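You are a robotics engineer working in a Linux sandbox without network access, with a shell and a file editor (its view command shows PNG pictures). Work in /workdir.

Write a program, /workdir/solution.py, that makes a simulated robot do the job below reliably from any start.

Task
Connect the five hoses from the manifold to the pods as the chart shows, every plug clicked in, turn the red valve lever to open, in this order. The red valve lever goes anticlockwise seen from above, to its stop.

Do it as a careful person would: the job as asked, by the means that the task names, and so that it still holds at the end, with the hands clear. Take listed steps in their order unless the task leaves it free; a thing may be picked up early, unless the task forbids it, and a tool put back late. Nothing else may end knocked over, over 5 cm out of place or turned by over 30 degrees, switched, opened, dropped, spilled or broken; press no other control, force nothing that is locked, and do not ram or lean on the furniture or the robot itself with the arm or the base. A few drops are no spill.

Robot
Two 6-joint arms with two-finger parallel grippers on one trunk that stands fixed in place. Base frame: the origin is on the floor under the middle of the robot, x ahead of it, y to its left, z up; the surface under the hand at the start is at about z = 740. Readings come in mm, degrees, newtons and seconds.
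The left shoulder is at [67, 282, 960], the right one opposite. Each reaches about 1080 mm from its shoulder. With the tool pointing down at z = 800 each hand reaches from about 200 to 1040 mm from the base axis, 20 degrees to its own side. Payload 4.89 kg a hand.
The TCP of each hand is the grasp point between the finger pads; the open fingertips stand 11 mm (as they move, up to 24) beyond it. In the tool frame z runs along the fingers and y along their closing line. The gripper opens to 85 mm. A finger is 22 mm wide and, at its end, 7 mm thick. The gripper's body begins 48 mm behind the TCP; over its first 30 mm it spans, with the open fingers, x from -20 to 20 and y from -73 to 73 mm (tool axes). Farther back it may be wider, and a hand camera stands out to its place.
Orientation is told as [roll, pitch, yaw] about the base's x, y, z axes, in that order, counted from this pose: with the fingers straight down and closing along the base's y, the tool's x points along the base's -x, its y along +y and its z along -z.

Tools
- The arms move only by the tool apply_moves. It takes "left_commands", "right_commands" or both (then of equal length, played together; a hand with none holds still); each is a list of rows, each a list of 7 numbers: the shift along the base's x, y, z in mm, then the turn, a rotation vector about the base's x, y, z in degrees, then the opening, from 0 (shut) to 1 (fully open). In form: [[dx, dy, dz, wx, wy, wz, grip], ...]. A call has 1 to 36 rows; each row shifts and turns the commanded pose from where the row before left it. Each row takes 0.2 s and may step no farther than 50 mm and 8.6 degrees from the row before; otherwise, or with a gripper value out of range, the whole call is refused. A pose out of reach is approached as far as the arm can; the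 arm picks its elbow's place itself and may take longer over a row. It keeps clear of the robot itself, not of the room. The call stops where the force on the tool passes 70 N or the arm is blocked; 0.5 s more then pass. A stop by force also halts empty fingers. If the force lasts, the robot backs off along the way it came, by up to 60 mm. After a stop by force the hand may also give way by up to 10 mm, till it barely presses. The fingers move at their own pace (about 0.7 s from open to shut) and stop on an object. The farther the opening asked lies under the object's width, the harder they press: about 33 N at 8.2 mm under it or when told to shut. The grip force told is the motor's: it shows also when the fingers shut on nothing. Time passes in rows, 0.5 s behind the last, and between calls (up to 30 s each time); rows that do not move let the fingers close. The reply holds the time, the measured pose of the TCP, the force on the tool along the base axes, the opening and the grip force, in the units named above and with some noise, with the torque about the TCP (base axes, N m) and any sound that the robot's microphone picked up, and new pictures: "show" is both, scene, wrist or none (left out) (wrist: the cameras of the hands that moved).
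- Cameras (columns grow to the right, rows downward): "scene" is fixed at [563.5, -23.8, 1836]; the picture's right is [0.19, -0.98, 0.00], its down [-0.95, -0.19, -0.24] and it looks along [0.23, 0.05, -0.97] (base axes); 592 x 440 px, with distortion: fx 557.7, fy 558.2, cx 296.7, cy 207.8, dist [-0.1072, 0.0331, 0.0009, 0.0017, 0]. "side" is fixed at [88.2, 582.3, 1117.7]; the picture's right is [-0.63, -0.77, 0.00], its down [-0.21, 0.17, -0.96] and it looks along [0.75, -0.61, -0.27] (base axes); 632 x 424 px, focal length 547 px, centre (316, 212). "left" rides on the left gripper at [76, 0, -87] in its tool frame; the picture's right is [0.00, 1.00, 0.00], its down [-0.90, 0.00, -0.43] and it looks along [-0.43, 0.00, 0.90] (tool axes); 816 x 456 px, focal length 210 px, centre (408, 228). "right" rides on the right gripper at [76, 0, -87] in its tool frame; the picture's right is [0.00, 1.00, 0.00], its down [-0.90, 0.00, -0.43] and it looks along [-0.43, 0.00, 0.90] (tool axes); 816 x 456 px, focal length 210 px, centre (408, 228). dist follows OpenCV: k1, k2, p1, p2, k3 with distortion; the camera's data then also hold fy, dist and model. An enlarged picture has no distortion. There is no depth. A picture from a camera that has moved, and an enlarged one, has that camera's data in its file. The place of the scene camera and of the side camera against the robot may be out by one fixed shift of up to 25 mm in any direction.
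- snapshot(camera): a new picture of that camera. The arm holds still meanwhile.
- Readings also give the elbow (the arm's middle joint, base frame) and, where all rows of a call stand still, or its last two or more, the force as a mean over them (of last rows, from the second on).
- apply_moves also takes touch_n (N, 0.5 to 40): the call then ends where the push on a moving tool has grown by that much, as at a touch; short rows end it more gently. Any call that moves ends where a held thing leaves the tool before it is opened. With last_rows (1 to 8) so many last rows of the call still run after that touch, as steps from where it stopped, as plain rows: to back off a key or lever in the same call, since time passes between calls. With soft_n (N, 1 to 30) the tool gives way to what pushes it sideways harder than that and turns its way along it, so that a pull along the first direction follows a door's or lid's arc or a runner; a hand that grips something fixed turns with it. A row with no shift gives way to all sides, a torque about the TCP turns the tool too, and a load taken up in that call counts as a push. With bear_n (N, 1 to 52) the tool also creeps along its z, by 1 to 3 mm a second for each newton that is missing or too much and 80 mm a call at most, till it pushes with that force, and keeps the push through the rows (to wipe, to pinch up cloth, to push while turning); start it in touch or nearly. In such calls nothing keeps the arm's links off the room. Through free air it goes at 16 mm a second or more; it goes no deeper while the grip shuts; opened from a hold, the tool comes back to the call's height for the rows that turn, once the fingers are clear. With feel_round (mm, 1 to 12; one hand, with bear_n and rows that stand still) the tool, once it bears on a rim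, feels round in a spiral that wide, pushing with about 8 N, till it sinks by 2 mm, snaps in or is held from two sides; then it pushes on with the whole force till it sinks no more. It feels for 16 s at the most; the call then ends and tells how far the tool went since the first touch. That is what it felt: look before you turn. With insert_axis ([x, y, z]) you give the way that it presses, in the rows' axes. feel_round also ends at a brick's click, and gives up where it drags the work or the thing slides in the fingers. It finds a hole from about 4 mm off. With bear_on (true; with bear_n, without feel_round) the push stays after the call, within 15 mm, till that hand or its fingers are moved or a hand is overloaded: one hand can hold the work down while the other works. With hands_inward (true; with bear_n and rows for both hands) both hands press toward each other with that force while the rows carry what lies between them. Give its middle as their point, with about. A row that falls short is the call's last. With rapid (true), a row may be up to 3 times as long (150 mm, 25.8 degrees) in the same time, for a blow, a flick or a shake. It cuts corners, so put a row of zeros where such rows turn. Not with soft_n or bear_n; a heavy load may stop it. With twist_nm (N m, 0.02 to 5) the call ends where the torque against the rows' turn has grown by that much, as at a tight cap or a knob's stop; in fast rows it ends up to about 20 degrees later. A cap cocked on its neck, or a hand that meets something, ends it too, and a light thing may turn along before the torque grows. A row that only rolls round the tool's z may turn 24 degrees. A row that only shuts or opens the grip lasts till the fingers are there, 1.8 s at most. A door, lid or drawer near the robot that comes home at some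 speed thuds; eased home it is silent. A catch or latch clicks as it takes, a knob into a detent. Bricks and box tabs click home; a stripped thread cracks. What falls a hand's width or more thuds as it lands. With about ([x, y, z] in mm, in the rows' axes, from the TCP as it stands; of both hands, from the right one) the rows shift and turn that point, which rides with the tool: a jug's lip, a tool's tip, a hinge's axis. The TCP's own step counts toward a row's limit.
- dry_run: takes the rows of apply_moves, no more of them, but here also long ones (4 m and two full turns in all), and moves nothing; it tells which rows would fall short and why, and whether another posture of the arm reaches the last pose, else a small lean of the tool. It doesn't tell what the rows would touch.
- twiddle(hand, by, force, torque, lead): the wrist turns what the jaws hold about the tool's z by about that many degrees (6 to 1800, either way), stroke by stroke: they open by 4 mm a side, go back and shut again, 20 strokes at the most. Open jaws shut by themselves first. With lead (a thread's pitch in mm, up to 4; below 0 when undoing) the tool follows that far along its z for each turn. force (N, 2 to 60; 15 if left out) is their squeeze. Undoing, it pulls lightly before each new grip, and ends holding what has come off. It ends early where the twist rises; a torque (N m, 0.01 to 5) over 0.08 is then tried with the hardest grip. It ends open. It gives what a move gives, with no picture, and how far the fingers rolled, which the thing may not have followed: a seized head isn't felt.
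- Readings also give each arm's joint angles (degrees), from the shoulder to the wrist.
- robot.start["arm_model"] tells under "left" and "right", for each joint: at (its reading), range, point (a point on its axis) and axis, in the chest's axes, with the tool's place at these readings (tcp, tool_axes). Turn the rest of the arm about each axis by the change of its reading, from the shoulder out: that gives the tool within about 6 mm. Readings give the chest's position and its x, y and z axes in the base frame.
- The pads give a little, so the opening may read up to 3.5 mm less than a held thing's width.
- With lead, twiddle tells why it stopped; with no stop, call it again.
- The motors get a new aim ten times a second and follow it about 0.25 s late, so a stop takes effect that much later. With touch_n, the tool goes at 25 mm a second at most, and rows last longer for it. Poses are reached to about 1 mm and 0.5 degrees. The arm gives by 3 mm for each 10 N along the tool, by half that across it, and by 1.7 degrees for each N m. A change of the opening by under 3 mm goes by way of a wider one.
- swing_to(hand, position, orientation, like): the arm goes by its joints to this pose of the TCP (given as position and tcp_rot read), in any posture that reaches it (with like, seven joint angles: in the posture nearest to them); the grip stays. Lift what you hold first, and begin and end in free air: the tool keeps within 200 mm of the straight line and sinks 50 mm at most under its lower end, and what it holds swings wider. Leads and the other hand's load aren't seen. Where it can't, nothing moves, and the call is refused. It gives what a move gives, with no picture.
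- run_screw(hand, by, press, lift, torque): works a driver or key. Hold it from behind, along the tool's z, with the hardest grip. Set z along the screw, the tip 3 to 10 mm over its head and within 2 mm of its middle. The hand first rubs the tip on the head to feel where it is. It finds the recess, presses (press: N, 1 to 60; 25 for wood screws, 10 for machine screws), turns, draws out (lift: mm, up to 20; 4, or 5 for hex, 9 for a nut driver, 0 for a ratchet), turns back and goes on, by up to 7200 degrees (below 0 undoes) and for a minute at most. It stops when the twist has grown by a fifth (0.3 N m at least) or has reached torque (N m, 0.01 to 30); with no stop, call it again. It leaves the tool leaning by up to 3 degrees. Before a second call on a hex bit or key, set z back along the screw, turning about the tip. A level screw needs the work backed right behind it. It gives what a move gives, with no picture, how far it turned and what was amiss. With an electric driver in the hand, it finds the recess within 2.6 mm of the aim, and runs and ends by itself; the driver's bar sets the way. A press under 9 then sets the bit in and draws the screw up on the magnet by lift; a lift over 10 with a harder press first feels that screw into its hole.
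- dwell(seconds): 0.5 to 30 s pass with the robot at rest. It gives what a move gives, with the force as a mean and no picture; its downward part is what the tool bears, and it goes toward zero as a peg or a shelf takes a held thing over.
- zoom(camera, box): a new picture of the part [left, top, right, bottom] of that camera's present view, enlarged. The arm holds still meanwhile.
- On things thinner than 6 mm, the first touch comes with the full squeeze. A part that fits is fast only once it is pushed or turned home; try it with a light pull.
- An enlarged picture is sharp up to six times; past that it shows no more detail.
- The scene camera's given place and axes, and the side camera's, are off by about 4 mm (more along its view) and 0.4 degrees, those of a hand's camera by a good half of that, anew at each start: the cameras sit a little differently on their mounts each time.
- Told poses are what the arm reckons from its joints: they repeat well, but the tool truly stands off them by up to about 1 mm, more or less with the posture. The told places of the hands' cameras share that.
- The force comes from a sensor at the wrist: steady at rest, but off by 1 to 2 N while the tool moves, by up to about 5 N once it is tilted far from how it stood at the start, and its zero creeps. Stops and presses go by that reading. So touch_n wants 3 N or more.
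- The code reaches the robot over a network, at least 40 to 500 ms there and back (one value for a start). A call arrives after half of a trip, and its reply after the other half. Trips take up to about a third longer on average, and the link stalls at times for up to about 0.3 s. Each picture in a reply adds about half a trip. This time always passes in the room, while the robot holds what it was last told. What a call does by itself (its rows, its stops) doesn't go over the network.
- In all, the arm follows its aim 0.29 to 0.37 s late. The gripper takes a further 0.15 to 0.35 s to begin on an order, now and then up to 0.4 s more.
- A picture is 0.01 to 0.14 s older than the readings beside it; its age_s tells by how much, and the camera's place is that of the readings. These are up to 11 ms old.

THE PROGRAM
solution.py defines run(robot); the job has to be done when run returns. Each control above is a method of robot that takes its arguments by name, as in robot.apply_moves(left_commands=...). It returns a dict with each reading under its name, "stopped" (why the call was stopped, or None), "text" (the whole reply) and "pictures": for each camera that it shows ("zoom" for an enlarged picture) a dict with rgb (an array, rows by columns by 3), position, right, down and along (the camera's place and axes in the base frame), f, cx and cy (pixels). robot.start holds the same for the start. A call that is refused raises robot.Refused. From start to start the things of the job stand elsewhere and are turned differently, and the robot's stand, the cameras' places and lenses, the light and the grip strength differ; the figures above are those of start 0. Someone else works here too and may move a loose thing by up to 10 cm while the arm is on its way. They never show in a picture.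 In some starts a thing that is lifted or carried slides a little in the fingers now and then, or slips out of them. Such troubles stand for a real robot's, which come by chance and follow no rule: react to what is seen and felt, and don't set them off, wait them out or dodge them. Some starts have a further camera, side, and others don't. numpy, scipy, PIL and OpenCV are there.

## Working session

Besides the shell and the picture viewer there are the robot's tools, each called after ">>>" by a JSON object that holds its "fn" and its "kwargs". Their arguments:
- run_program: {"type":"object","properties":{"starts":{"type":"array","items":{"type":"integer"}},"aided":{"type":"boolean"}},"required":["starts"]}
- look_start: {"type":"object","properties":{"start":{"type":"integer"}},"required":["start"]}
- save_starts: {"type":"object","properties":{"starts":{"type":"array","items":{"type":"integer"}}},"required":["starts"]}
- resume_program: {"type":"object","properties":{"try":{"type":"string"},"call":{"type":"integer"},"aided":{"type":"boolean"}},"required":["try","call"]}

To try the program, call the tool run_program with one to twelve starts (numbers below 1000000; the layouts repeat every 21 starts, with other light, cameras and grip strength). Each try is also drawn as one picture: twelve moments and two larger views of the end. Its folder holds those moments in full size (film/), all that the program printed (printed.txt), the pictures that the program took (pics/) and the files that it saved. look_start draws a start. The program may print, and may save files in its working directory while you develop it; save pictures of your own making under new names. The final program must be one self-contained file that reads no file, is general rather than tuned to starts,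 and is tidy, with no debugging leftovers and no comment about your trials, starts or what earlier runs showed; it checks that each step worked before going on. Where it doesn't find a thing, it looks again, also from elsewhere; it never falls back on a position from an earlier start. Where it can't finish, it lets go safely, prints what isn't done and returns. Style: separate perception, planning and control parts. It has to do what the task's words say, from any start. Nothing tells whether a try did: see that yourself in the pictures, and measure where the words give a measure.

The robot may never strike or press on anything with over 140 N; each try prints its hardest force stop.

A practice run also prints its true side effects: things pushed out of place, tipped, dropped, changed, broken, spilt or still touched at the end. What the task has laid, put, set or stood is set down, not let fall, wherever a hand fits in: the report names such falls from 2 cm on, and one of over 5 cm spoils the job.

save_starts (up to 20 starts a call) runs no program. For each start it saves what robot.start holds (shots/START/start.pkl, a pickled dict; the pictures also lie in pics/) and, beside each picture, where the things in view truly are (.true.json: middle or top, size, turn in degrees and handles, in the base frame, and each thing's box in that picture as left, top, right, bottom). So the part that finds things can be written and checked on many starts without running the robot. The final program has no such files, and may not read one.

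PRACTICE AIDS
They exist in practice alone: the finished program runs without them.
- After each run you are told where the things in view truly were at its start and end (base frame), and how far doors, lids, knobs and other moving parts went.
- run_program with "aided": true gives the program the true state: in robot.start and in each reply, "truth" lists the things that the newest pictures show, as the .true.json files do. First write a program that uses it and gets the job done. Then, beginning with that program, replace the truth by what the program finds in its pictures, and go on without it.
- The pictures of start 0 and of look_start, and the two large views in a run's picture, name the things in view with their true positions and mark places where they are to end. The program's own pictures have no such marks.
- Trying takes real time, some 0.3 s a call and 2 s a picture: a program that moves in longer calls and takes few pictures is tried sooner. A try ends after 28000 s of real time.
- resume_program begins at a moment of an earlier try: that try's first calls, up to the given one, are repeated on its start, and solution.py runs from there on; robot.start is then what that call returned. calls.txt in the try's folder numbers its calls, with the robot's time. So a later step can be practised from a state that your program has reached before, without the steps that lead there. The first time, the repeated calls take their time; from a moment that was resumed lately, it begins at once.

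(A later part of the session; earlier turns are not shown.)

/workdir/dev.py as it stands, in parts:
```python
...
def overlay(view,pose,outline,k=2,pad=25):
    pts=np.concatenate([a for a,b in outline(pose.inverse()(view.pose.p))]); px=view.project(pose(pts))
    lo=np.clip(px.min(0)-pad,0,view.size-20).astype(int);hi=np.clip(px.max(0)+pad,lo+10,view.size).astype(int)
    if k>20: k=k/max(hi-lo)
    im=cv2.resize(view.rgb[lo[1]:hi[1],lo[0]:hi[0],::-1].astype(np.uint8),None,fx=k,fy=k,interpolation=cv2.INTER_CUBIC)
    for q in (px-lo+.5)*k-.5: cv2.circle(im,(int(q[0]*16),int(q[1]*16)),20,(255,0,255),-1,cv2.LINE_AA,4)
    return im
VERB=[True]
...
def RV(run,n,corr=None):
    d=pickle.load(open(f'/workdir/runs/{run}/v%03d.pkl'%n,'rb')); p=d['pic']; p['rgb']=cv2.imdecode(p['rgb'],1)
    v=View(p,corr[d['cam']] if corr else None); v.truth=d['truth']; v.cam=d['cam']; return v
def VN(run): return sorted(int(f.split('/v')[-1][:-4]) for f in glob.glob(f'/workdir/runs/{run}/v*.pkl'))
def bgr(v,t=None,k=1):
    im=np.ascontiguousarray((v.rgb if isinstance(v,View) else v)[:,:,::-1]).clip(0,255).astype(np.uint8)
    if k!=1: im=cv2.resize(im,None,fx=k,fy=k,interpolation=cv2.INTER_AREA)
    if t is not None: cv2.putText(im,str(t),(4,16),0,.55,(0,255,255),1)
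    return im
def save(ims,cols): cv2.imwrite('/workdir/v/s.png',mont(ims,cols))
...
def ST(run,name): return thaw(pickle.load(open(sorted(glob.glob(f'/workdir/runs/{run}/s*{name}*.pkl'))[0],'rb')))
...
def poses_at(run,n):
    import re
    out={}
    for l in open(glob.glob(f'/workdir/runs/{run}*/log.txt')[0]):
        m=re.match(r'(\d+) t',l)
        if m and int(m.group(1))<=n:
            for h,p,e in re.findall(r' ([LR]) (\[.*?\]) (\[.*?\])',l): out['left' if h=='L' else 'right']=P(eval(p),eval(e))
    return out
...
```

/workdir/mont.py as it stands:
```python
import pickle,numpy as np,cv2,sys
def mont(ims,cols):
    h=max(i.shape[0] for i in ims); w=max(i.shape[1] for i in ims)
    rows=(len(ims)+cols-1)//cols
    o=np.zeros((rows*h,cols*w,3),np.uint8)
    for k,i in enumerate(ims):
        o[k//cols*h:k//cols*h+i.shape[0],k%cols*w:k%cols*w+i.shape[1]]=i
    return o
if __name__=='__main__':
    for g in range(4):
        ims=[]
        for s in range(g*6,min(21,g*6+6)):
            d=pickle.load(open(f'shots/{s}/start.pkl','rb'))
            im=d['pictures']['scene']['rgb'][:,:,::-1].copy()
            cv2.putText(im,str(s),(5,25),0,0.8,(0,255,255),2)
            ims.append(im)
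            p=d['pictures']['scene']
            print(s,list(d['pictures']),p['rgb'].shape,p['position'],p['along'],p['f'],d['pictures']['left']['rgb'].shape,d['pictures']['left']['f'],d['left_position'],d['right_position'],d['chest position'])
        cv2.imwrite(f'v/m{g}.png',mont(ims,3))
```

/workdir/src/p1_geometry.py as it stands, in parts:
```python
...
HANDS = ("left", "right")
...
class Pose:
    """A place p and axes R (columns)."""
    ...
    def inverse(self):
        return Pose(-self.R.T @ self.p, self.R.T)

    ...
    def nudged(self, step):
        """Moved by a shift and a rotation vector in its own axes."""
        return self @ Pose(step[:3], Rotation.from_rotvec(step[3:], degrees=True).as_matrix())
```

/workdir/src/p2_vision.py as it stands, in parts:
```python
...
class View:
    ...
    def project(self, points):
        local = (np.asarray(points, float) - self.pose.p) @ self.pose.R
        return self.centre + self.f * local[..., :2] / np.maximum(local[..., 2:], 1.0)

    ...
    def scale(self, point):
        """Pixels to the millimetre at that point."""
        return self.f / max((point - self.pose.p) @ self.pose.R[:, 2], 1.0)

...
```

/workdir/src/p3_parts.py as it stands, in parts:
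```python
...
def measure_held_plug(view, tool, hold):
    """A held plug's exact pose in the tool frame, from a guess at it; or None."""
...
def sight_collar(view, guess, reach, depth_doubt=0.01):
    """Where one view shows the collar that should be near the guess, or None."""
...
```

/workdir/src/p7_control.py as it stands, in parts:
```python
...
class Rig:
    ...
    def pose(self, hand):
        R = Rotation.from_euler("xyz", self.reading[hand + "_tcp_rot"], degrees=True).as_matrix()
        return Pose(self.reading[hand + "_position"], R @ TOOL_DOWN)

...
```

```bash
cd /workdir && grep -n "both_yellow" -A40 runs/030_start38/log.txt | cut -c1-210 | head -44
```

```text
220:  == both_yellow
221-128 t282.0 apply {'left_commands': 7, 'right_commands': 7} L [834.5, 336.2, 1025.9] [-7.5, -37.0, -70.5] F[0.1, 1.4, 2.7] w14.5/43.0 | R [676.5, 321.2, 1025.5] [-0.8, -35.7, 15.5] F[-1.4, -0.4, -0.6] w14.5/
222-129 t285.0 apply {'left_commands': 10, 'right_commands': 10} L [839.3, 114.3, 1027.8] [-0.1, -36.5, -89.8] F[0.5, 1.3, 2.9] w14.0/42.5 | R [606.4, 126.9, 1025.8] [-0.4, -37.2, 0.4] F[-1.9, -0.2, -0.5] w14.5
223-130 t287.4 apply {'left_commands': 7, 'right_commands': 7} L [899.1, 98.8, 906.3] [-0.1, -36.0, -90.1] F[0.1, 1.0, 2.9] w14.0/42.7 | R [680.8, 127.1, 905.7] [-0.5, -37.0, 0.4] F[-2.1, -0.9, -0.8] w14.5/42.5
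224-131 t289.5 apply {'left_commands': 6, 'right_commands': 6} L [899.3, 64.0, 846.9] [-0.6, -36.4, -89.8] F[-0.1, 1.7, 2.6] w14.0/43.0 | R [714.8, 126.7, 844.8] [-0.4, -37.0, -0.1] F[-2.3, -1.2, -0.8] w14.5/43
225-132 zoom {'camera': 'left', 'box': [291, 171, 524, 301]}
226-  # measure_held support=0.71 hold=[19.   0.5 46.7]^[-0.59 -0.   -0.8 ]
227-  # aim collar=[900.69  51.41 786.7 ] socket=[899.75  51.79 787.68]
228-133 t292.0 apply {'left_commands': 3} L [900.5, 64.1, 839.5] [0.1, -36.4, -89.9] F[0.2, 1.1, 3.3] w14.0/42.7 
229-134 t294.3 apply {'left_commands': 5, 'touch_n': 5} L [900.2, 63.7, 830.9] [0.1, -36.5, -89.9] F[0.1, 1.0, 3.8] w14.5/43.2 stopped in row 5 (left hand): the force on the tool changed by as much as was asked
230-  # enter depth=5.64
231-135 zoom {'camera': 'right', 'box': [291, 178, 524, 308]}
232-  # measure_held support=0.64 hold=[18.5  0.4 48.5]^[-0.6 -0.  -0.8]
233-  # aim collar=[728.77 127.91 783.46] socket=[730.2  126.1  785.23]
234-136 t296.4 apply {'right_commands': 3} R [714.8, 128.2, 838.6] [0.0, -36.5, 0.1] F[-2.0, -0.9, -0.6] w14.5/42.6 
235-137 t298.5 apply {'right_commands': 5, 'touch_n': 5} R [714.9, 128.1, 831.4] [0.0, -36.6, 0.1] F[-1.6, -0.7, 0.1] w14.5/43.0 stopped in row 5 (right hand): the force on the tool changed by as much as was as
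236-  # enter depth=3.82
237-138 t301.6 apply {'left_commands': 16, 'touch_n': 21} L [900.4, 64.0, 821.0] [0.2, -36.8, -90.1] F[0.9, -0.2, 6.1] w14.0/42.7 heard: snap ; stopped in row 11 (left hand): the force on the tool changed by as
238-  # push clicked=True depth=15.47
239-139 t303.6 apply {'left_commands': 8, 'touch_n': 7} L [900.4, 63.5, 821.5] [0.2, -36.1, -90.1] F[-0.5, 2.5, 0.4] w14.0/43.0 stopped in row 6 (left hand): the force on the tool changed by as much as was aske
240-  # pull depth=15.12
241-140 t306.0 apply {'right_commands': 16, 'touch_n': 21} R [715.2, 128.4, 831.3] [0.1, -36.7, -0.1] F[-1.3, -0.8, 0.5] w14.5/42.9 stopped in row 7 (right hand): the force on the tool changed by as much as was
242-  # push clicked=False depth=3.89
243-141 t308.4 apply {'right_commands': 16, 'touch_n': 30} R [715.1, 128.5, 831.1] [0.6, -37.3, -0.5] F[-0.3, -0.9, 1.1] w14.5/42.8 stopped in row 8 (right hand): the force on the tool changed by as much as was
244-  # push clicked=False depth=3.94
245-142 t311.0 apply {'right_commands': 16, 'touch_n': 38} R [715.9, 129.0, 830.8] [0.1, -37.3, 0.0] F[-0.7, -0.2, 1.4] w14.5/42.3 stopped in row 9 (right hand): the force on the tool changed by as much as was 
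246-  # push clicked=False depth=4.24
247-143 t312.8 apply {'left_commands': 2, 'right_commands': 2} L [900.1, 63.5, 820.3] [0.5, -36.0, -90.3] F[0.7, 1.1, 3.3] w24.0/0.1 | R [715.0, 128.2, 829.8] [0.0, -36.5, 0.0] F[-2.1, -1.0, -0.3] w24.0/0.1 
248-144 t315.1 apply {'left_commands': 7, 'right_commands': 7} L [900.5, 108.5, 870.8] [0.5, -36.0, -90.3] F[0.7, 0.9, 2.8] w24.0/0.0 | R [669.6, 127.9, 879.8] [0.0, -36.6, 0.0] F[-2.1, -0.8, -1.0] w24.0/0.0 
249-145 t317.5 apply {'left_commands': 7, 'right_commands': 7} L [899.5, 184.7, 976.5] [0.5, -36.0, -90.3] F[0.9, 0.9, 2.5] w24.0/0.1 | R [592.7, 128.0, 983.6] [0.0, -36.6, 0.0] F[-1.9, -0.7, -0.4] w24.0/0.0 
250-  # TROUBLE what=a plug does not click in
251-  == trouble_yellow
252-  # step twists={} doubtful=[] giver=None
253-146 t323.1 apply {'right_commands': 23} R [519.6, -429.7, 1100.8] [-0.1, -0.1, 0.3] F[0.1, 0.0, 0.2] w24.0/0.1 
254-147 t328.6 apply {'left_commands': 22} L [835.4, 339.3, 1066.0] [0.0, -0.1, -0.2] F[-0.5, 0.0, -0.5] w24.0/0.1 
255-148 zoom {'camera': 'left', 'box': [181, 1, 634, 254]}
256-149 t332.1 apply {'left_commands': 7} L [816.6, 222.7, 999.6] [0.0, -0.1, 0.3] F[-0.5, 0.2, -0.8] w24.0/0.1 
257-150 zoom {'camera': 'left', 'box': [182, 1, 635, 254]}
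258-151 t335.3 apply {'left_commands': 7} L [724.8, 313.6, 1010.2] [0.1, -20.0, 0.1] F[-0.2, 0.3, -0.4] w24.0/0.1 
259-152 zoom {'camera': 'left', 'box': [119, 1, 572, 254]}
260-153 t339.0 apply {'left_commands': 9} L [724.7, 132.9, 1009.5] [0.1, -20.0, 0.1] F[-0.5, 0.0, 0.2] w24.0/0.1 
```

```bash
cd /workdir && sed -n 130,194p src/p2_vision.py
```

```text
def segment(a, b, count):
    """Points and tangents on a straight edge."""
    share = (np.arange(count)[:, None] + 0.5) / count
    return a + (b - a) * share, np.tile(unit(b - a), (count, 1))


def flanks(eye, low, high, count):
    """Both sides of the outline of a cone round z, between two (radius, height) pairs."""
    half = np.degrees(np.arccos(min(low[0] / max(length(eye[:2]), 1e-6), 1)))
    outs = [heading(azimuth_of(eye) + sign * half) for sign in (-1, 1)]
    return [segment(low[0] * out + low[1] * Z, high[0] * out + high[1] * Z, count) for out in outs]


def edge_profiles(view, pose, outline, reach):
    """Where the picture has edges across each point of a model's outline.

    Returns the edges' offsets and strengths, and how the points follow a nudge of the pose (all in mm).
    """
    points, tangents = (np.concatenate(part) for part in zip(*outline(pose.inverse()(view.pose.p))))
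    pixels = view.project(pose(points))
    along = unit(view.project(pose(points + 0.2 * tangents)) - pixels)
    across = along[:, ::-1] * [1, -1]
    scale = view.scale(pose.p)
    span = int(reach * scale) + 4
    steps = np.arange(-span, span + 1.0)
    spread = np.linspace(-1, 1, 5) * max(1.0, 0.4 * scale)
    strip = (pixels[:, None, None] + across[:, None, None] * steps[:, None, None]
             + along[:, None, None] * spread[:, None])
    profile = sample(view.smooth, strip, cv2.BORDER_REPLICATE).mean(2)
    slope = length(profile[:, 2:] - profile[:, :-2]) / 2
    before, here, after = slope[:, :-2], slope[:, 1:-1], slope[:, 2:]
    peak = (here > before) & (here >= after)
    offsets = (steps[2:-2] + peak * 0.5 * (after - before) / np.maximum(2 * here - before - after, 1e-6)) / scale
    strengths = peak * here ** 2 / (here ** 2 + 5.0 ** 2) * view.shows(pose(points), 3)[:, None]
    follows = np.stack([np.sum((view.project(pose.nudged(0.05 * e)(points)) - pixels) * across, 1)
                        for e in np.eye(6)], 1) / (0.05 * scale)
    return offsets, strengths, follows


def fit_outline(views, pose, outline, doubt, widths=(1.2, 0.7, 0.4, 0.2, 0.12)):
    """Moves a model until its outline lies on the pictures' edges.

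    doubt tells how far each of the pose's six figures may be out. Returns the pose and the share
    of the outline that found an edge.
    """
    start, stiffness = pose, np.diag(1 / np.square(np.asarray(doubt, float)))
    for width in widths:
        found = [(*edge_profiles(view, pose, outline, 3 * width), max(width, 0.7 / view.scale(pose.p)))
                 for view in views]
        gone = start.inverse() @ pose
        gone, step = np.append(gone.p, turn_vector(gone.R)), np.zeros(6)
        for _ in range(8):
            matrix, vector, support = stiffness.copy(), -stiffness @ gone, []
            for offsets, strengths, follows, sigma in found:
                weights = strengths * np.exp(-0.5 * ((offsets - (follows @ step)[:, None]) / sigma) ** 2)
                total = weights.sum(1) + 1e-9
                trust = total / (total + 0.25) / (3 * sigma) ** 2
                matrix += follows.T @ (follows * trust[:, None])
                vector += follows.T @ (trust * (weights * offsets).sum(1) / total)
                support.append(weights.max(1))
            step = np.linalg.solve(matrix, vector)
        pose = pose.nudged(step)
    return pose, float(np.concatenate(support).mean())
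```

```bash
cd /workdir && python3 - <<'EOF'
from dev import *
run='030_start38'
job,=ST(run,'both_yellow'); rig=job.rig
ims=[]
for n,h in((132,'left'),(135,'right')):
    v=RV(run,n,rig.correction); s=job.ends[h].socket
    for d in (0.01,3,10):
        print(n,d,sight_collar(v,s,4,d))
    c=sight_collar(v,s,4,3.0)
    t=poses_at(run,n)[h]
    hold=measure_held_plug(v,t,job.holds[h])
    ims+=[overlay(v,Pose(c),collar_outline,400),overlay(v,t@hold,held_plug_outline,400)]
    print(v.pose.p,v.scale(s))
save(ims,4)
EOF
```

```text
132 0.01 [900.71  52.86 787.68]
132 3 [900.69  51.41 786.7 ]
132 10 [900.69  51.29 786.62]
  # measure_held support=0.71 hold=[19.   0.5 46.7]^[-0.59 -0.   -0.8 ]
[901.16 173.6  869.69] 5.023312613385895
135 0.01 [725.92 128.31 785.23]
135 3 [728.77 127.91 783.46]
135 10 [729.17 127.91 783.21]
  # measure_held support=0.64 hold=[18.7  0.5 48.7]^[-0.6 -0.  -0.8]
[601.7  127.19 864.02] 4.880799455310052
```

View /workdir/v/s.png

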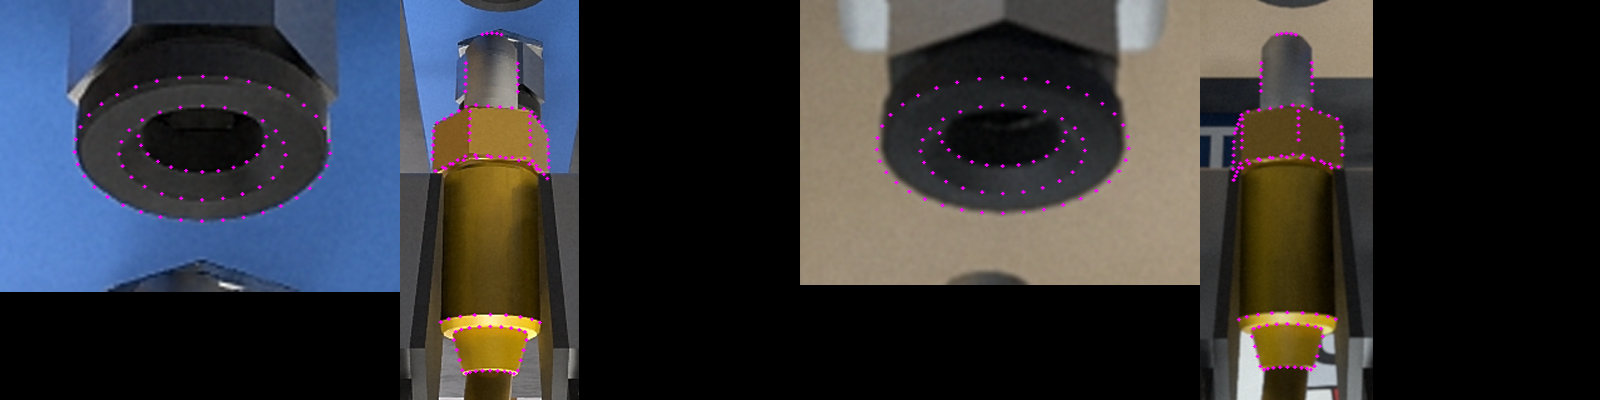

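```bash
cd /workdir && grep -h "feel_round" -A1 runs/02[4-9]*/log.txt runs/030*/log.txt | sed -e 's/.*insert_axis.: .0, 0, -1.}//' | cut -c1-330 | grep -v '^--' | head -24; python3 - <<'EOF'
import glob,re,numpy as np
for f in sorted(glob.glob('runs/02[4679]*/log.txt')+glob.glob('runs/030*/log.txt')):
    dz={};E={'L':[],'R':[]};S={'L':[],'R':[]};cam=None;last=None
    for l in open(f):
        m=re.search(r"zoom \{'camera': '(.)",l)
        if m: cam=m.group(1).upper()
        m=re.search(r"\} ([LR]) \[",l)
        if m: last=m.group(1)
        m=re.search(r'# aim collar=\[(.*?)\] socket=\[(.*?)\]',l)
        if m: dz[cam]=float(m.group(2).split()[2])-float(m.group(1).split()[2])
        if 'collar=None' in l: dz[cam]=0
        m=re.search(r'# enter depth=(\S+)',l)
        if m: E[last].append(round(float(m.group(1))-dz[last],1))
        m=re.search(r'# pull depth=(\S+)',l)
        if m: S[last].append(round(float(m.group(1))-dz[last],1))
    print(f[5:16],' | '.join(h+' '+' '.join(map(str,E[h][:7]))+' s%.1f±%.1f'%(np.mean(S[h] or [0]),np.std(S[h] or [0])) for h in 'LR'))
EOF
```

```text
 L [898.7, -41.2, 824.8] [-1.6, -35.7, -73.5] F[-2.8, -1.4, 0.9] w14.3/35.2 the left tool went since the first touch: [1.1, -0.3, -4.9] ; stopped in row 3 (left hand): it sank and bears again, or is held from two sides; the commanded pose is now the measured one
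  # enter depth=9.96
 R [717.7, 79.6, 826.2] [-1.4, -37.5, 1.4] F[-0.4, 0.6, -0.1] w14.3/34.6 the right tool went since the first touch: [0.3, 1.7, -5.0] ; stopped in row 3 (right hand): it sank and bears again, or is held from two sides; the commanded pose is now the measured one
  # enter depth=8.03
 R [780.9, 15.7, 825.3] [-0.8, -34.9, 0.5] F[0.0, -0.1, 0.0] w14.3/35.3 the right tool went since the first touch: [-0.3, 1.4, -5.4] ; stopped in row 3 (right hand): it sank and bears again, or is held from two sides; the commanded pose is now the measured one
  # enter depth=8.36
 L [781.7, -115.5, 822.6] [2.0, -36.0, -0.8] F[-3.7, -0.8, 2.2] w14.3/34.6 the left tool went since the first touch: [-2.5, -0.8, -5.1] ; stopped in row 3 (left hand): it sank and bears again, or is held from two sides; the commanded pose is now the measured one
  # enter depth=7.89
 R [718.9, -0.5, 823.3] [-0.5, -35.3, 0.4] F[0.9, -0.5, 0.5] w14.4/29.9 the right tool went since the first touch: [1.9, 0.7, -8.6] ; stopped in row 3 (right hand): it sank and bears again, or is held from two sides; the commanded pose is now the measured one
  # enter depth=10.22
 L [898.2, -42.4, 822.7] [-0.9, -34.1, -73.9] F[0.1, 1.1, 2.4] w14.1/43.7 the left tool went since the first touch: [0.8, 0.1, -4.6] ; stopped in row 3 (left hand): it sank and bears again, or is held from two sides; the commanded pose is now the measured one
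  # enter depth=8.46
 L [777.7, -114.2, 822.3] [0.0, -37.4, 0.6] F[-0.9, -0.6, -1.4] w14.4/43.7 the left tool went since the first touch: [-1.7, -0.1, -5.2] ; stopped in row 3 (left hand): it sank and bears again, or is held from two sides; the commanded pose is now the measured one
  # enter depth=8.19
 R [900.3, -165.0, 827.1] [0.2, -36.9, 89.9] F[-0.4, 0.6, 1.4] w14.4/38.9 the right tool went since the first touch: [-0.1, 3.4, -8.7] ; stopped in row 3 (right hand): it sank and bears again, or is held from two sides; the commanded pose is now the measured one
  # enter depth=10.70
 L [900.3, 114.3, 825.7] [-0.6, -39.6, -89.4] F[0.1, -0.1, 0.1] w14.5/39.5 the left tool went since the first touch: [-0.5, -1.9, -9.0] ; stopped in row 3 (left hand): it sank and bears again, or is held from two sides; the commanded pose is now the measured one
  # enter depth=10.37
 L [719.9, -78.0, 826.4] [0.5, -35.1, -0.2] F[1.1, -0.9, 3.4] w14.1/37.3 the left tool went since the first touch: [-0.9, -0.3, -7.2] ; stopped in row 3 (left hand): it sank and bears again, or is held from two sides; the commanded pose is now the measured one
  # enter depth=6.15
024_start10 L 10.0 4.8 2.5 4.7 7.9 s14.1±0.9 | R 4.9 8.0 4.6 8.4 5.2 s13.0±1.0
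024_start18 L 5.4 5.4 4.8 s14.7±0.5 | R 3.4 5.5 5.1 s14.9±0.2
024_start7/ L 4.5 s15.4±0.0 | R 10.2 s15.3±0.0
026_start19 L 8.5 4.8 4.2 4.8 8.2 s13.6±0.5 | R 2.6 5.3 3.0 3.3 2.8 s15.4±0.3
026_start4/ L 4.2 4.6 3.7 4.4 5.0 s13.3±0.7 | R 3.1 5.4 2.7 3.1 10.7 s15.6±0.3
026_start6/ L 3.5 5.0 5.0 3.9 5.2 s15.0±0.3 | R 5.7 5.0 3.1 3.1 2.9 s15.2±0.1
026_start9/ L 3.8 5.7 4.7 10.4 4.8 s14.9±0.6 | R 5.1 4.8 5.0 3.8 4.9 s14.6±0.3
027_start0/ L 4.9 4.1 4.7 4.3 4.6 s14.3±0.4 | R 4.1 4.4 4.2 4.5 4.0 s13.7±0.2
027_start1/ L 4.0 2.4 4.4 4.4 4.3 s14.0±0.4 | R 3.2 5.5 3.1 3.9 4.7 s16.5±2.2
027_start14 L  s0.0±0.0 | R  s0.0±0.0
027_start8/ L 4.6 4.0 3.2 4.1 4.0 s13.9±0.4 | R 4.8 4.5 4.2 4.4 4.8 s14.1±0.4
029_start23 L 4.8 4.5 3.7 4.1 4.2 s13.5±0.2 | R 4.3 4.3 4.1 4.6 4.2 s13.9±0.3
029_start24 L 3.8 4.6 4.1 4.7 3.9 s13.7±0.3 | R 3.8 4.5 4.7 4.4 4.6 s13.8±0.2
029_start26 L 4.3 3.8 7.2 4.7 3.8 s13.1±0.7 | R 4.2 4.7 4.6 3.9 4.2 s14.2±0.5
029_start32 L 2.7 4.2 5.3 4.1 4.3 s13.3±0.4 | R 3.5 5.6 2.8 3.8 4.5 s15.5±1.2
029_start35 L 4.3 4.4 4.6 4.4 4.5 s13.7±0.2 | R 4.3 4.4 4.3 4.5 s13.8±0.3
029_start36 L 4.1 2.5 3.8 4.4 4.1 s13.6±0.2 | R 5.1 4.3 4.1 4.6 4.5 s14.3±0.4
030_start33 L 4.4 4.7 4.1 1.9 4.9 s14.2±0.2 | R 4.1 4.7 4.7 4.3 4.5 s13.9±0.1
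030_start34 L 3.9 4.6 4.1 4.3 4.3 s16.6±1.6 | R 4.5 4.5 4.4 3.6 4.8 s16.1±2.1
030_start37 L 4.1 6.1 4.3 4.4 4.5 s13.3±0.4 | R 4.6 4.6 4.5 4.1 4.9 s14.5±0.2
030_start38 L 4.3 4.7 4.3 4.1 4.7 s13.8±0.4 | R 3.0 2.1 5.0 2.8 2.6 s15.1±0.5
030_start41 L 4.7 4.5 4.2 4.4 4.6 s14.0±0.2 | R 4.6 4.5 4.6 4.0 4.2 s15.0±2.3
030_start56 L 2.1 1.5 5.3 5.0 5.2 5.0 5.0 s10.8±2.7 | R 4.8 4.1 5.0 4.6 4.8 4.0 4.6 s14.9±0.8
030_start77 L 1.7 2.2 2.2 2.2 2.1 2.6 2.2 s11.3±5.4 | R 4.8 4.2 4.5 4.7 5.3 4.8 4.6 s13.8±0.9
```

```bash
cd /workdir && grep -n "# aim\|# enter\|# push\|# pull\|TROUBLE\|== [bdp]" runs/030_start56/log.txt | sed -e 's/  # //' -e 's/clicked=//' -e 's/socket=.*//' | cut -c1-70 | head -64 | paste - - | column -t -s$'\t'
```

```text
bash: column: command not found
```

```bash
cd /workdir && grep -n "# aim\|# enter\|# push\|# pull\|TROUBLE\|== [bdp]" runs/030_start56/log.txt | sed -e 's/  # //' -e 's/clicked=//' -e 's/socket=.*//' -e 's/TROUBLE what=/!/' -e 's/depth=//' | cut -c1-60 | head -100 | paste - - - -
```

```text
61:  == picked_green	153:!a plug was lost from view	194:  == both_green	201:aim collar=[901.    97.82 782.38] 
204:enter 3.55	207:aim collar=[726.64  97.67 783.68] 	210:enter 6.14	212:push False 4.69
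214:push False 20.92	216:pull 10.49	218:push False 22.12	220:pull 10.73
225:!a plug does not click in	425:!no hanging plug can be seen	438:!no hanging plug can be seen	447:!no hanging plug can be seen
480:  == picked_green	544:!no hanging plug can be seen	562:!no hanging plug can be seen	581:!no hanging plug can be seen
616:  == picked_green	669:!a plug hangs out of reach	732:!no hanging plug can be seen	738:!no hanging plug can be seen
745:!no hanging plug can be seen	780:  == picked_green	851:!a plug hangs out of reach	951:!no hanging plug can be seen
957:!no hanging plug can be seen	963:!no hanging plug can be seen	997:  == picked_green	1086:!a plug was lost from view
1239:!a plug hangs out of reach	1330:!none of the poses can be reached	1522:  == picked_yellow	1825:!no hanging plug can be seen
1831:!no hanging plug can be seen	1837:!no hanging plug can be seen	1871:  == picked_yellow	1959:  == both_yellow
1966:aim collar=[901.43 150.16 782.26] 	1969:enter 2.97	1972:aim collar=[726.48 225.76 783.62] 	1975:enter 5.13
1977:push True 16.97	1979:pull 16.88	1981:push True 16.55	1983:pull 16.41
1987:  == done_yellow	2014:  == picked_blue	2064:  == both_blue	2071:aim collar=None 
2074:enter 5.28	2077:aim collar=[901.18  45.95 785.22] 	2080:enter 5.28	2082:push False 5.78
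2084:push False 20.75	2086:pull 9.67	2088:push False 20.99	2090:pull 10.37
2095:!a plug does not click in	2122:  == both_blue	2129:aim collar=None 	2132:enter 4.96
2135:aim collar=[901.34  46.38 785.24] 	2138:enter 4.91	2140:push False 5.66	2142:push False 20.93
2144:pull 9.75	2146:push False 21.10	2148:pull 9.83	2153:!a plug does not click in
2180:  == both_blue	2187:aim collar=None 	2190:enter 5.15	2193:aim collar=[901.26  45.86 785.38] 
2196:enter 4.96	2198:push False 5.50	2200:push False 20.70	2202:pull 9.12
2204:push False 20.72	2206:pull 9.51	2211:!a plug does not click in	2247:  == both_blue
2254:aim collar=None 	2257:enter 5.00	2260:aim collar=[901.29  46.11 785.14] 	2263:enter 4.43
2265:push False 5.37	2267:push False 20.80	2269:pull 9.70	2271:push False 21.00
2273:pull 9.82	2278:!a plug does not click in	2305:  == both_blue	2312:aim collar=None 
2315:enter 5.03	2318:aim collar=[901.29  46.12 785.03] 	2321:enter 5.07	2323:push False 6.04
```

```bash
cd /workdir && sed -n 1,48p runs/030_start56/log.txt | sed -e "s/ apply {'[a-z]*_commands': \([0-9]*\)/ {\1/" -e 's/ F\[.*//' | cut -c1-200 | head -38; sed -n 2064,2090p runs/030_start56/log.txt | cut -c1-190
```

```text
1 t3.2 {12} R [519.8, -429.7, 1100.1] [0.0, 0.0, 0.0]
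2 t7.0 {15} L [721.1, -0.7, 1094.3] [0.1, -19.9, 0.0]
3 zoom {'camera': 'left', 'box': [181, 1, 634, 254]}
  # find_sockets pods=[0.83, 0.82, 0.81, 0.79, 0.69] ports=[0.47, 0.39, 0.39, 0.38, 0.33] inlets=[0.36, 0.68, 0.66, 0.39, 0.43]
4 t10.9 {8} L [813.6, 96.8, 1082.2] [0.2, -47.9, -0.4]
5 zoom {'camera': 'left', 'box': [167, 0, 647, 268]}
6 t13.9 {9} L [673.8, 96.7, 965.0] [0.0, -48.2, 0.2]
7 zoom {'camera': 'left', 'box': [181, 0, 634, 253]}
8 t16.9 {10} L [810.2, 97.2, 1087.1] [0.1, -8.1, 0.3]
9 zoom {'camera': 'left', 'box': [181, 1, 634, 254]}
10 t20.7 {14} L [782.6, 40.8, 929.2] [-0.1, -24.9, 54.7]
11 zoom {'camera': 'left', 'box': [182, 0, 635, 253]}
12 t28.6 {34} L [808.4, 193.8, 931.3] [-0.1, -29.9, -99.7]
13 zoom {'camera': 'left', 'box': [181, 1, 634, 254]}
  # calibrate counts=[3 4 4 4 4 4 4 4 4 3] spread=0.15 fix=[ 3.9 -2.2  4.3]^[-0.01 -0.    1.  ] turn=[ 0.09 -0.32  0.02] sockets=[[899.01 898.83 898.75 898.53 898.18 731.16 791.37 730.35 790.86 729.67
 [201.18 150.5   99.78  48.83  -1.9  225.84 162.95 100.59  37.89 -24.53]
 [783.48 783.73 783.81 783.62 783.77 782.46 781.78 781.9  781.19 784.12]]
14 t36.8 {23} L [520.1, 430.3, 1099.8] [0.0, -0.3, -0.1]
15 t42.0 {22} R [673.9, 100.9, 960.4] [0.0, -48.0, 0.0]
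16 zoom {'camera': 'right', 'box': [181, 1, 634, 254]}
17 t47.7 {23} R [807.4, 4.0, 926.5] [-0.2, -30.0, 100.0]
18 zoom {'camera': 'right', 'box': [182, 1, 635, 254]}
19 t53.3 {23} R [751.1, 101.0, 1007.5] [0.5, -24.9, -0.1]
20 zoom {'camera': 'right', 'box': [179, 1, 632, 254]}
21 t57.9 {18} R [805.0, 59.7, 1008.0] [-0.1, -19.9, 80.2]
22 zoom {'camera': 'right', 'box': [180, 1, 633, 254]}
  # calibrate counts=[4 4 4 4 4 3 4 3 4 4] spread=0.15 fix=[-3.4 -4.8 -0.5]^[0.01 0.01 1.  ] turn=[-0.64  0.63 -0.16] sockets=[[898.71 899.08 899.57 899.91 900.26 728.15 789.9  729.47 790.97 730.69]
 [202.95 151.43  99.86  48.54  -3.49 224.53 161.84  98.    35.92 -28.44]
 [784.97 787.09 786.31 785.53 785.82 784.66 785.54 784.98 782.65 784.12]]
  # match_labels diagonal=[0.95 0.41 0.83 0.77 0.44] rest=0.47
  # match_labels diagonal=[0.98 0.99 0.99 1.   0.97] rest=0.70
  == known
  # step twists={} doubtful=[] giver=None
23 t65.9 {23} R [520.0, -430.2, 1099.4] [-0.3, 0.0, -0.1]
24 t69.5 {14} L [835.2, 435.6, 1068.2] [0.1, 0.2, -0.1]
25 zoom {'camera': 'left', 'box': [182, 2, 635, 255]}
26 t74.2 {16} R [840.1, -235.5, 1063.3] [0.0, -0.2, -0.1]
27 zoom {'camera': 'right', 'box': [179, 0, 632, 253]}
  == both_blue
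785 t1447.9 apply {'left_commands': 6, 'right_commands': 6} L [617.2, 279.7, 1022.8] [-1.7, -41.4, -14.7] F[0.8, -0.8, 3.2] w16.7/22.9 | R [762.1, 273.4, 1025.1] [1.1, -35.8, 74.2] F[-0.1, 0
786 t1451.2 apply {'left_commands': 13, 'right_commands': 13} L [609.8, -24.9, 1022.4] [-0.8, -35.5, 0.4] F[0.5, -0.4, 2.9] w16.7/22.7 | R [822.3, -9.3, 1025.2] [1.1, -35.8, 74.2] F[0.1, 0.2
787 t1453.4 apply {'left_commands': 7, 'right_commands': 7} L [684.5, -24.7, 902.8] [-1.4, -35.7, 0.8] F[0.4, -1.0, 3.2] w16.7/23.0 | R [886.2, 4.1, 904.9] [0.7, -35.8, 74.6] F[-0.3, 0.5, -0
788 t1455.4 apply {'left_commands': 6, 'right_commands': 6} L [718.9, -24.5, 843.6] [-1.4, -35.7, 0.8] F[0.2, -0.6, 2.9] w16.7/22.7 | R [895.5, 38.5, 846.0] [0.9, -36.2, 74.6] F[-0.1, 0.7, -
789 zoom {'camera': 'left', 'box': [287, 172, 520, 302]}
  # measure_held support=0.63 hold=[19.8  1.4 45.3]^[-0.57 -0.02 -0.82]
  # aim collar=None socket=[729.67 -24.53 784.12]
790 t1457.0 apply {'left_commands': 3} L [720.0, -25.3, 835.1] [-0.7, -34.8, 0.5] F[0.8, -0.6, 3.0] w16.7/22.8 
791 t1458.9 apply {'left_commands': 5, 'touch_n': 5} L [720.4, -25.5, 827.3] [-0.8, -34.9, 0.5] F[0.9, -0.5, 4.1] w16.7/22.5 stopped in row 5 (left hand): the force on the tool changed by as
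  # enter depth=5.28
792 zoom {'camera': 'right', 'box': [292, 171, 525, 301]}
  # measure_held support=0.68 hold=[20.4 -1.6 46.3]^[-0.58  0.01 -0.81]
  # aim collar=[901.18  45.95 785.22] socket=[899.91  48.54 785.53]
793 t1460.5 apply {'right_commands': 3} R [897.3, 36.2, 838.3] [0.1, -35.5, 75.1] F[-0.2, 0.4, -0.9] w14.4/22.8 
794 t1462.6 apply {'right_commands': 5, 'touch_n': 5} R [896.9, 36.7, 829.8] [0.0, -35.7, 75.2] F[-0.2, 0.3, -0.2] w14.4/22.8 stopped in row 5 (right hand): the force on the tool changed by 
  # enter depth=5.28
795 t1464.7 apply {'left_commands': 16, 'touch_n': 21} L [721.3, -26.3, 826.7] [-1.0, -35.5, 0.7] F[2.4, -1.3, 5.0] w16.7/22.3 stopped in row 8 (left hand): the force on the tool changed by 
  # push clicked=False depth=5.78
796 t1468.0 apply {'left_commands': 16, 'touch_n': 30} L [724.3, -27.2, 811.5] [-1.7, -36.7, 1.2] F[2.5, -1.3, 4.2] w14.8/22.5 stopped in row 13 (left hand): the force on the tool changed by
  # push clicked=False depth=20.75
797 t1470.3 apply {'left_commands': 8, 'touch_n': 7} L [724.0, -27.2, 822.6] [-1.7, -36.6, 1.2] F[0.1, -0.8, 2.4] w14.8/22.3 
  # pull depth=9.67
798 t1473.2 apply {'left_commands': 16, 'touch_n': 38} L [724.6, -27.5, 811.1] [-1.7, -37.5, 1.5] F[1.5, -0.5, 4.7] w14.8/23.1 stopped in row 11 (left hand): the force on the tool changed by
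  # push clicked=False depth=20.99
799 t1475.6 apply {'left_commands': 8, 'touch_n': 7} L [723.5, -27.2, 821.9] [-1.6, -36.6, 1.0] F[0.7, -0.6, 2.5] w14.8/23.1 
  # pull depth=10.37
```

```bash
cd /workdir && python3 - <<'EOF'
from dev import *
run='030_start56'
ims=[bgr(RV(run,n),n,0.62) for n in (7,9,11,13,16,18,20,22)]
save(ims,3)
import json
f=glob.glob('shots/14/pics/*scene*.true.json')
t=json.load(open(f[0]))
t=t if isinstance(t,list) else t.get('things',t)
for x in t: print({k:v for k,v in x.items() if k not in('box',)})
EOF
```

```text
{'name': 'red hose', 'centre': [892.0, -145.0, 744.0], 'corners': [[953.0, -177.0, 743.0], [958.0, -147.0, 744.0], [809.0, -121.0, 747.0], [804.0, -126.0, 747.0]], 'top_z': 747.0}
{'name': 'red hose plug', 'centre': [786.0, -140.0, 747.0], 'size': [17.0, 15.0, 44.0], 'yaw': -50.0, 'tilt': 90, 'foot_top_z': [740.0, 755.0]}
{'name': 'red hose plug', 'centre': [814.0, -174.0, 747.0], 'size': [17.0, 15.0, 44.0], 'yaw': -50.0, 'tilt': 90, 'foot_top_z': [740.0, 755.0]}
{'name': 'yellow hose', 'centre': [877.0, 456.0, 744.0], 'corners': [[805.0, 412.0, 747.0], [946.0, 459.0, 743.0], [936.0, 490.0, 743.0], [792.0, 454.0, 747.0]], 'top_z': 747.0}
{'name': 'yellow hose plug', 'centre': [770.0, 447.0, 747.0], 'size': [17.0, 15.0, 44.0], 'yaw': -73.0, 'tilt': 90, 'foot_top_z': [740.0, 755.0]}
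{'name': 'yellow hose plug', 'centre': [783.0, 405.0, 747.0], 'size': [17.0, 15.0, 44.0], 'yaw': -73.0, 'tilt': 90, 'foot_top_z': [740.0, 755.0]}
{'name': 'green hose', 'centre': [743.0, -191.0, 744.0], 'corners': [[805.0, -230.0, 743.0], [809.0, -203.0, 743.0], [664.0, -157.0, 747.0], [658.0, -160.0, 747.0]], 'top_z': 747.0}
{'name': 'green hose plug', 'centre': [637.0, -171.0, 747.0], 'size': [17.0, 15.0, 44.0], 'yaw': -63.0, 'tilt': 90, 'foot_top_z': [740.0, 755.0]}
{'name': 'green hose plug', 'centre': [658.0, -210.0, 747.0], 'size': [17.0, 15.0, 44.0], 'yaw': -62.0, 'tilt': 90, 'foot_top_z': [740.0, 755.0]}
{'name': 'blue hose', 'centre': [762.0, 358.0, 744.0], 'corners': [[682.0, 329.0, 747.0], [830.0, 347.0, 743.0], [828.0, 379.0, 743.0], [679.0, 373.0, 747.0]], 'top_z': 747.0}
{'name': 'blue hose plug', 'centre': [656.0, 371.0, 747.0], 'size': [17.0, 15.0, 44.0], 'yaw': -86.0, 'tilt': 90, 'foot_top_z': [740.0, 755.0]}
{'name': 'blue hose plug', 'centre': [659.0, 327.0, 747.0], 'size': [17.0, 15.0, 44.0], 'yaw': -86.0, 'tilt': 90, 'foot_top_z': [740.0, 755.0]}
{'name': 'white hose', 'centre': [780.0, 529.0, 744.0], 'corners': [[700.0, 503.0, 747.0], [848.0, 516.0, 743.0], [846.0, 549.0, 743.0], [698.0, 547.0, 747.0]], 'top_z': 747.0}
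{'name': 'white hose plug', 'centre': [675.0, 546.0, 747.0], 'size': [17.0, 15.0, 44.0], 'yaw': -87.0, 'tilt': 90, 'foot_top_z': [740.0, 755.0]}
{'name': 'white hose plug', 'centre': [677.0, 502.0, 747.0], 'size': [17.0, 15.0, 44.0], 'yaw': -87.0, 'tilt': 90, 'foot_top_z': [740.0, 755.0]}
{'name': 'red valve lever', 'centre': [856.0, -70.0, 785.0], 'handles': [[845.0, -70.0, 785.0]], 'moves': 'turns', 'axis': [0.0, 0.0, 1.0], 'pivot': [900.0, -70.0, 782.0], 'now': 0.0, 'shut_open': [0.0, 90.0]}
```

View /workdir/v/s.png

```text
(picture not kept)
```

```bash
cd /workdir && cat > cal.py <<'EOF'
from dev import *
import re
VERB[0]=False
Y0={14:100,5:50,4:-50,10:-50,15:-50,16:-50,19:-50,8:-100,11:-100}
def true(run):
    y=Y0.get(int(run.split('start')[1])%21,0)
    return np.array([[900,y+d,787.] for d in (104,52,0,-52,-104)]+[[x,y+d,785.] for x,d in ((728,128),(790,64),(728,0),(790,-64),(728,-128))])
def data(run):
    rig,site,links=ST(run,'known'); out={h:[] for h in HANDS}
    n0=int(sorted(glob.glob(f'runs/{run}/s*known*'))[0].split('/s')[-1][:3])
    ns=[n for n in VN(run) if n<=n0][2:]
    for n in ns:
        v=RV(run,n,rig.correction); S=site.sockets[v.cam]
        s=[(i,sight_collar(v,p,9)) for i,p in enumerate(S)]
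        out[v.cam].append(dict(n=n,told=(v.told.p,v.told.R),f=v.f,c=v.centre,px={i:v.project(p) for i,p in s if p is not None}))
    return out
if __name__=='__main__':
    from multiprocessing import Pool
    runs=[f.split('/')[1] for f in sorted(glob.glob('runs/02[4679]*/log.txt')+glob.glob('runs/030*/log.txt'))]
    with Pool(4) as p: D=dict(zip(runs,p.map(data,runs)))
    pickle.dump(D,open('cal.pkl','wb'))
EOF
time python3 cal.py; python3 - <<'EOF'
from cal import *
D=pickle.load(open('cal.pkl','rb'))
for run in ('030_start56','030_start38','030_start37'):
    T=true(run)
    for h in HANDS:
        for d in D[run][h]:
            told=Pose(*d['told']); I=list(d['px']); px=np.array([d['px'][i] for i in I])
            def r(x):
                l=(told@Pose().nudged(x)).inverse()(T[I]); return (d['c']+d['f']*l[:,:2]/l[:,2:]-px).ravel()
            f=least_squares(r,np.zeros(6),loss='soft_l1',f_scale=.5)
            print(run[-2:],h[0],d['n'],len(I),f.x,'res med %.2f max %.2f'%(np.median(abs(f.fun)),abs(f.fun).max()))
EOF
```

```text
56 l 7 10 [ 2.47 -2.15 -5.55 -0.77 -0.02 -0.08] res med 0.15 max 2.39
56 l 9 10 [ 0.44 -2.33 -7.56 -0.54  0.19 -0.03] res med 0.15 max 1.17
56 l 11 9 [ 2.25  1.57 -2.52  0.29  0.1  -0.03] res med 0.11 max 0.58
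56 l 13 9 [ 1.66  0.51 -3.81 -0.19  0.01 -0.13] res med 0.15 max 2.37
56 r 16 10 [ 0.26 -5.53 -5.34 -1.09  0.06 -0.06] res med 0.12 max 2.81
56 r 18 9 [-0.98 -0.48 -1.93  0.02  0.16  0.13] res med 0.07 max 0.15
56 r 20 9 [ 1.16  1.85 -2.01  0.5  -0.04 -0.08] res med 0.23 max 3.00
56 r 22 10 [-5.48  1.99 -2.79  0.17  0.81  0.64] res med 0.15 max 0.89
38 l 7 10 [ 0.76 -0.28  1.23  0.06 -0.08 -0.1 ] res med 0.17 max 3.72
38 l 9 10 [ 2.23 -1.38 -0.37 -0.16 -0.3  -0.15] res med 0.10 max 0.46
38 l 11 8 [ 0.49 -0.21  1.26  0.19  0.03  0.01] res med 0.06 max 0.22
38 l 13 9 [-0.14 -0.4   1.84  0.01  0.05  0.  ] res med 0.05 max 0.13
38 r 16 10 [-0.68 -3.78 -4.44  0.1   0.11 -0.04] res med 0.23 max 3.44
38 r 18 9 [-1.82 -6.24 -7.82 -0.47  0.22  0.1 ] res med 0.10 max 1.38
38 r 20 9 [-1.8  -2.4  -4.05  0.35  0.2   0.18] res med 0.15 max 2.36
38 r 22 9 [ 0.03 -3.37 -4.3   0.26  0.1   0.03] res med 0.08 max 0.17
37 l 7 10 [ 1.68 -0.03  1.39  0.04 -0.09 -0.16] res med 0.08 max 0.45
37 l 9 9 [ 0.53 -0.43  0.65  0.12  0.05 -0.07] res med 0.03 max 0.14
37 l 11 10 [ 1.97 -1.05  0.62 -0.21 -0.12 -0.21] res med 0.13 max 2.33
37 l 13 10 [ 1.26  0.93  0.68  0.33 -0.06 -0.15] res med 0.13 max 0.28
37 r 16 10 [-0.45  2.23 -2.12 -0.12 -0.18 -0.1 ] res med 0.13 max 3.57
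37 r 18 10 [-3.85  0.02 -5.49 -0.72  0.23  0.08] res med 0.12 max 1.91
37 r 20 8 [-0.01  2.04 -2.44 -0.14 -0.07 -0.03] res med 0.04 max 0.21
37 r 22 9 [-1.51  1.42 -3.76 -0.05 -0.21 -0.21] res med 0.03 max 0.13
real	0m42.993s
user	1m14.974s
sys	0m0.799s
```

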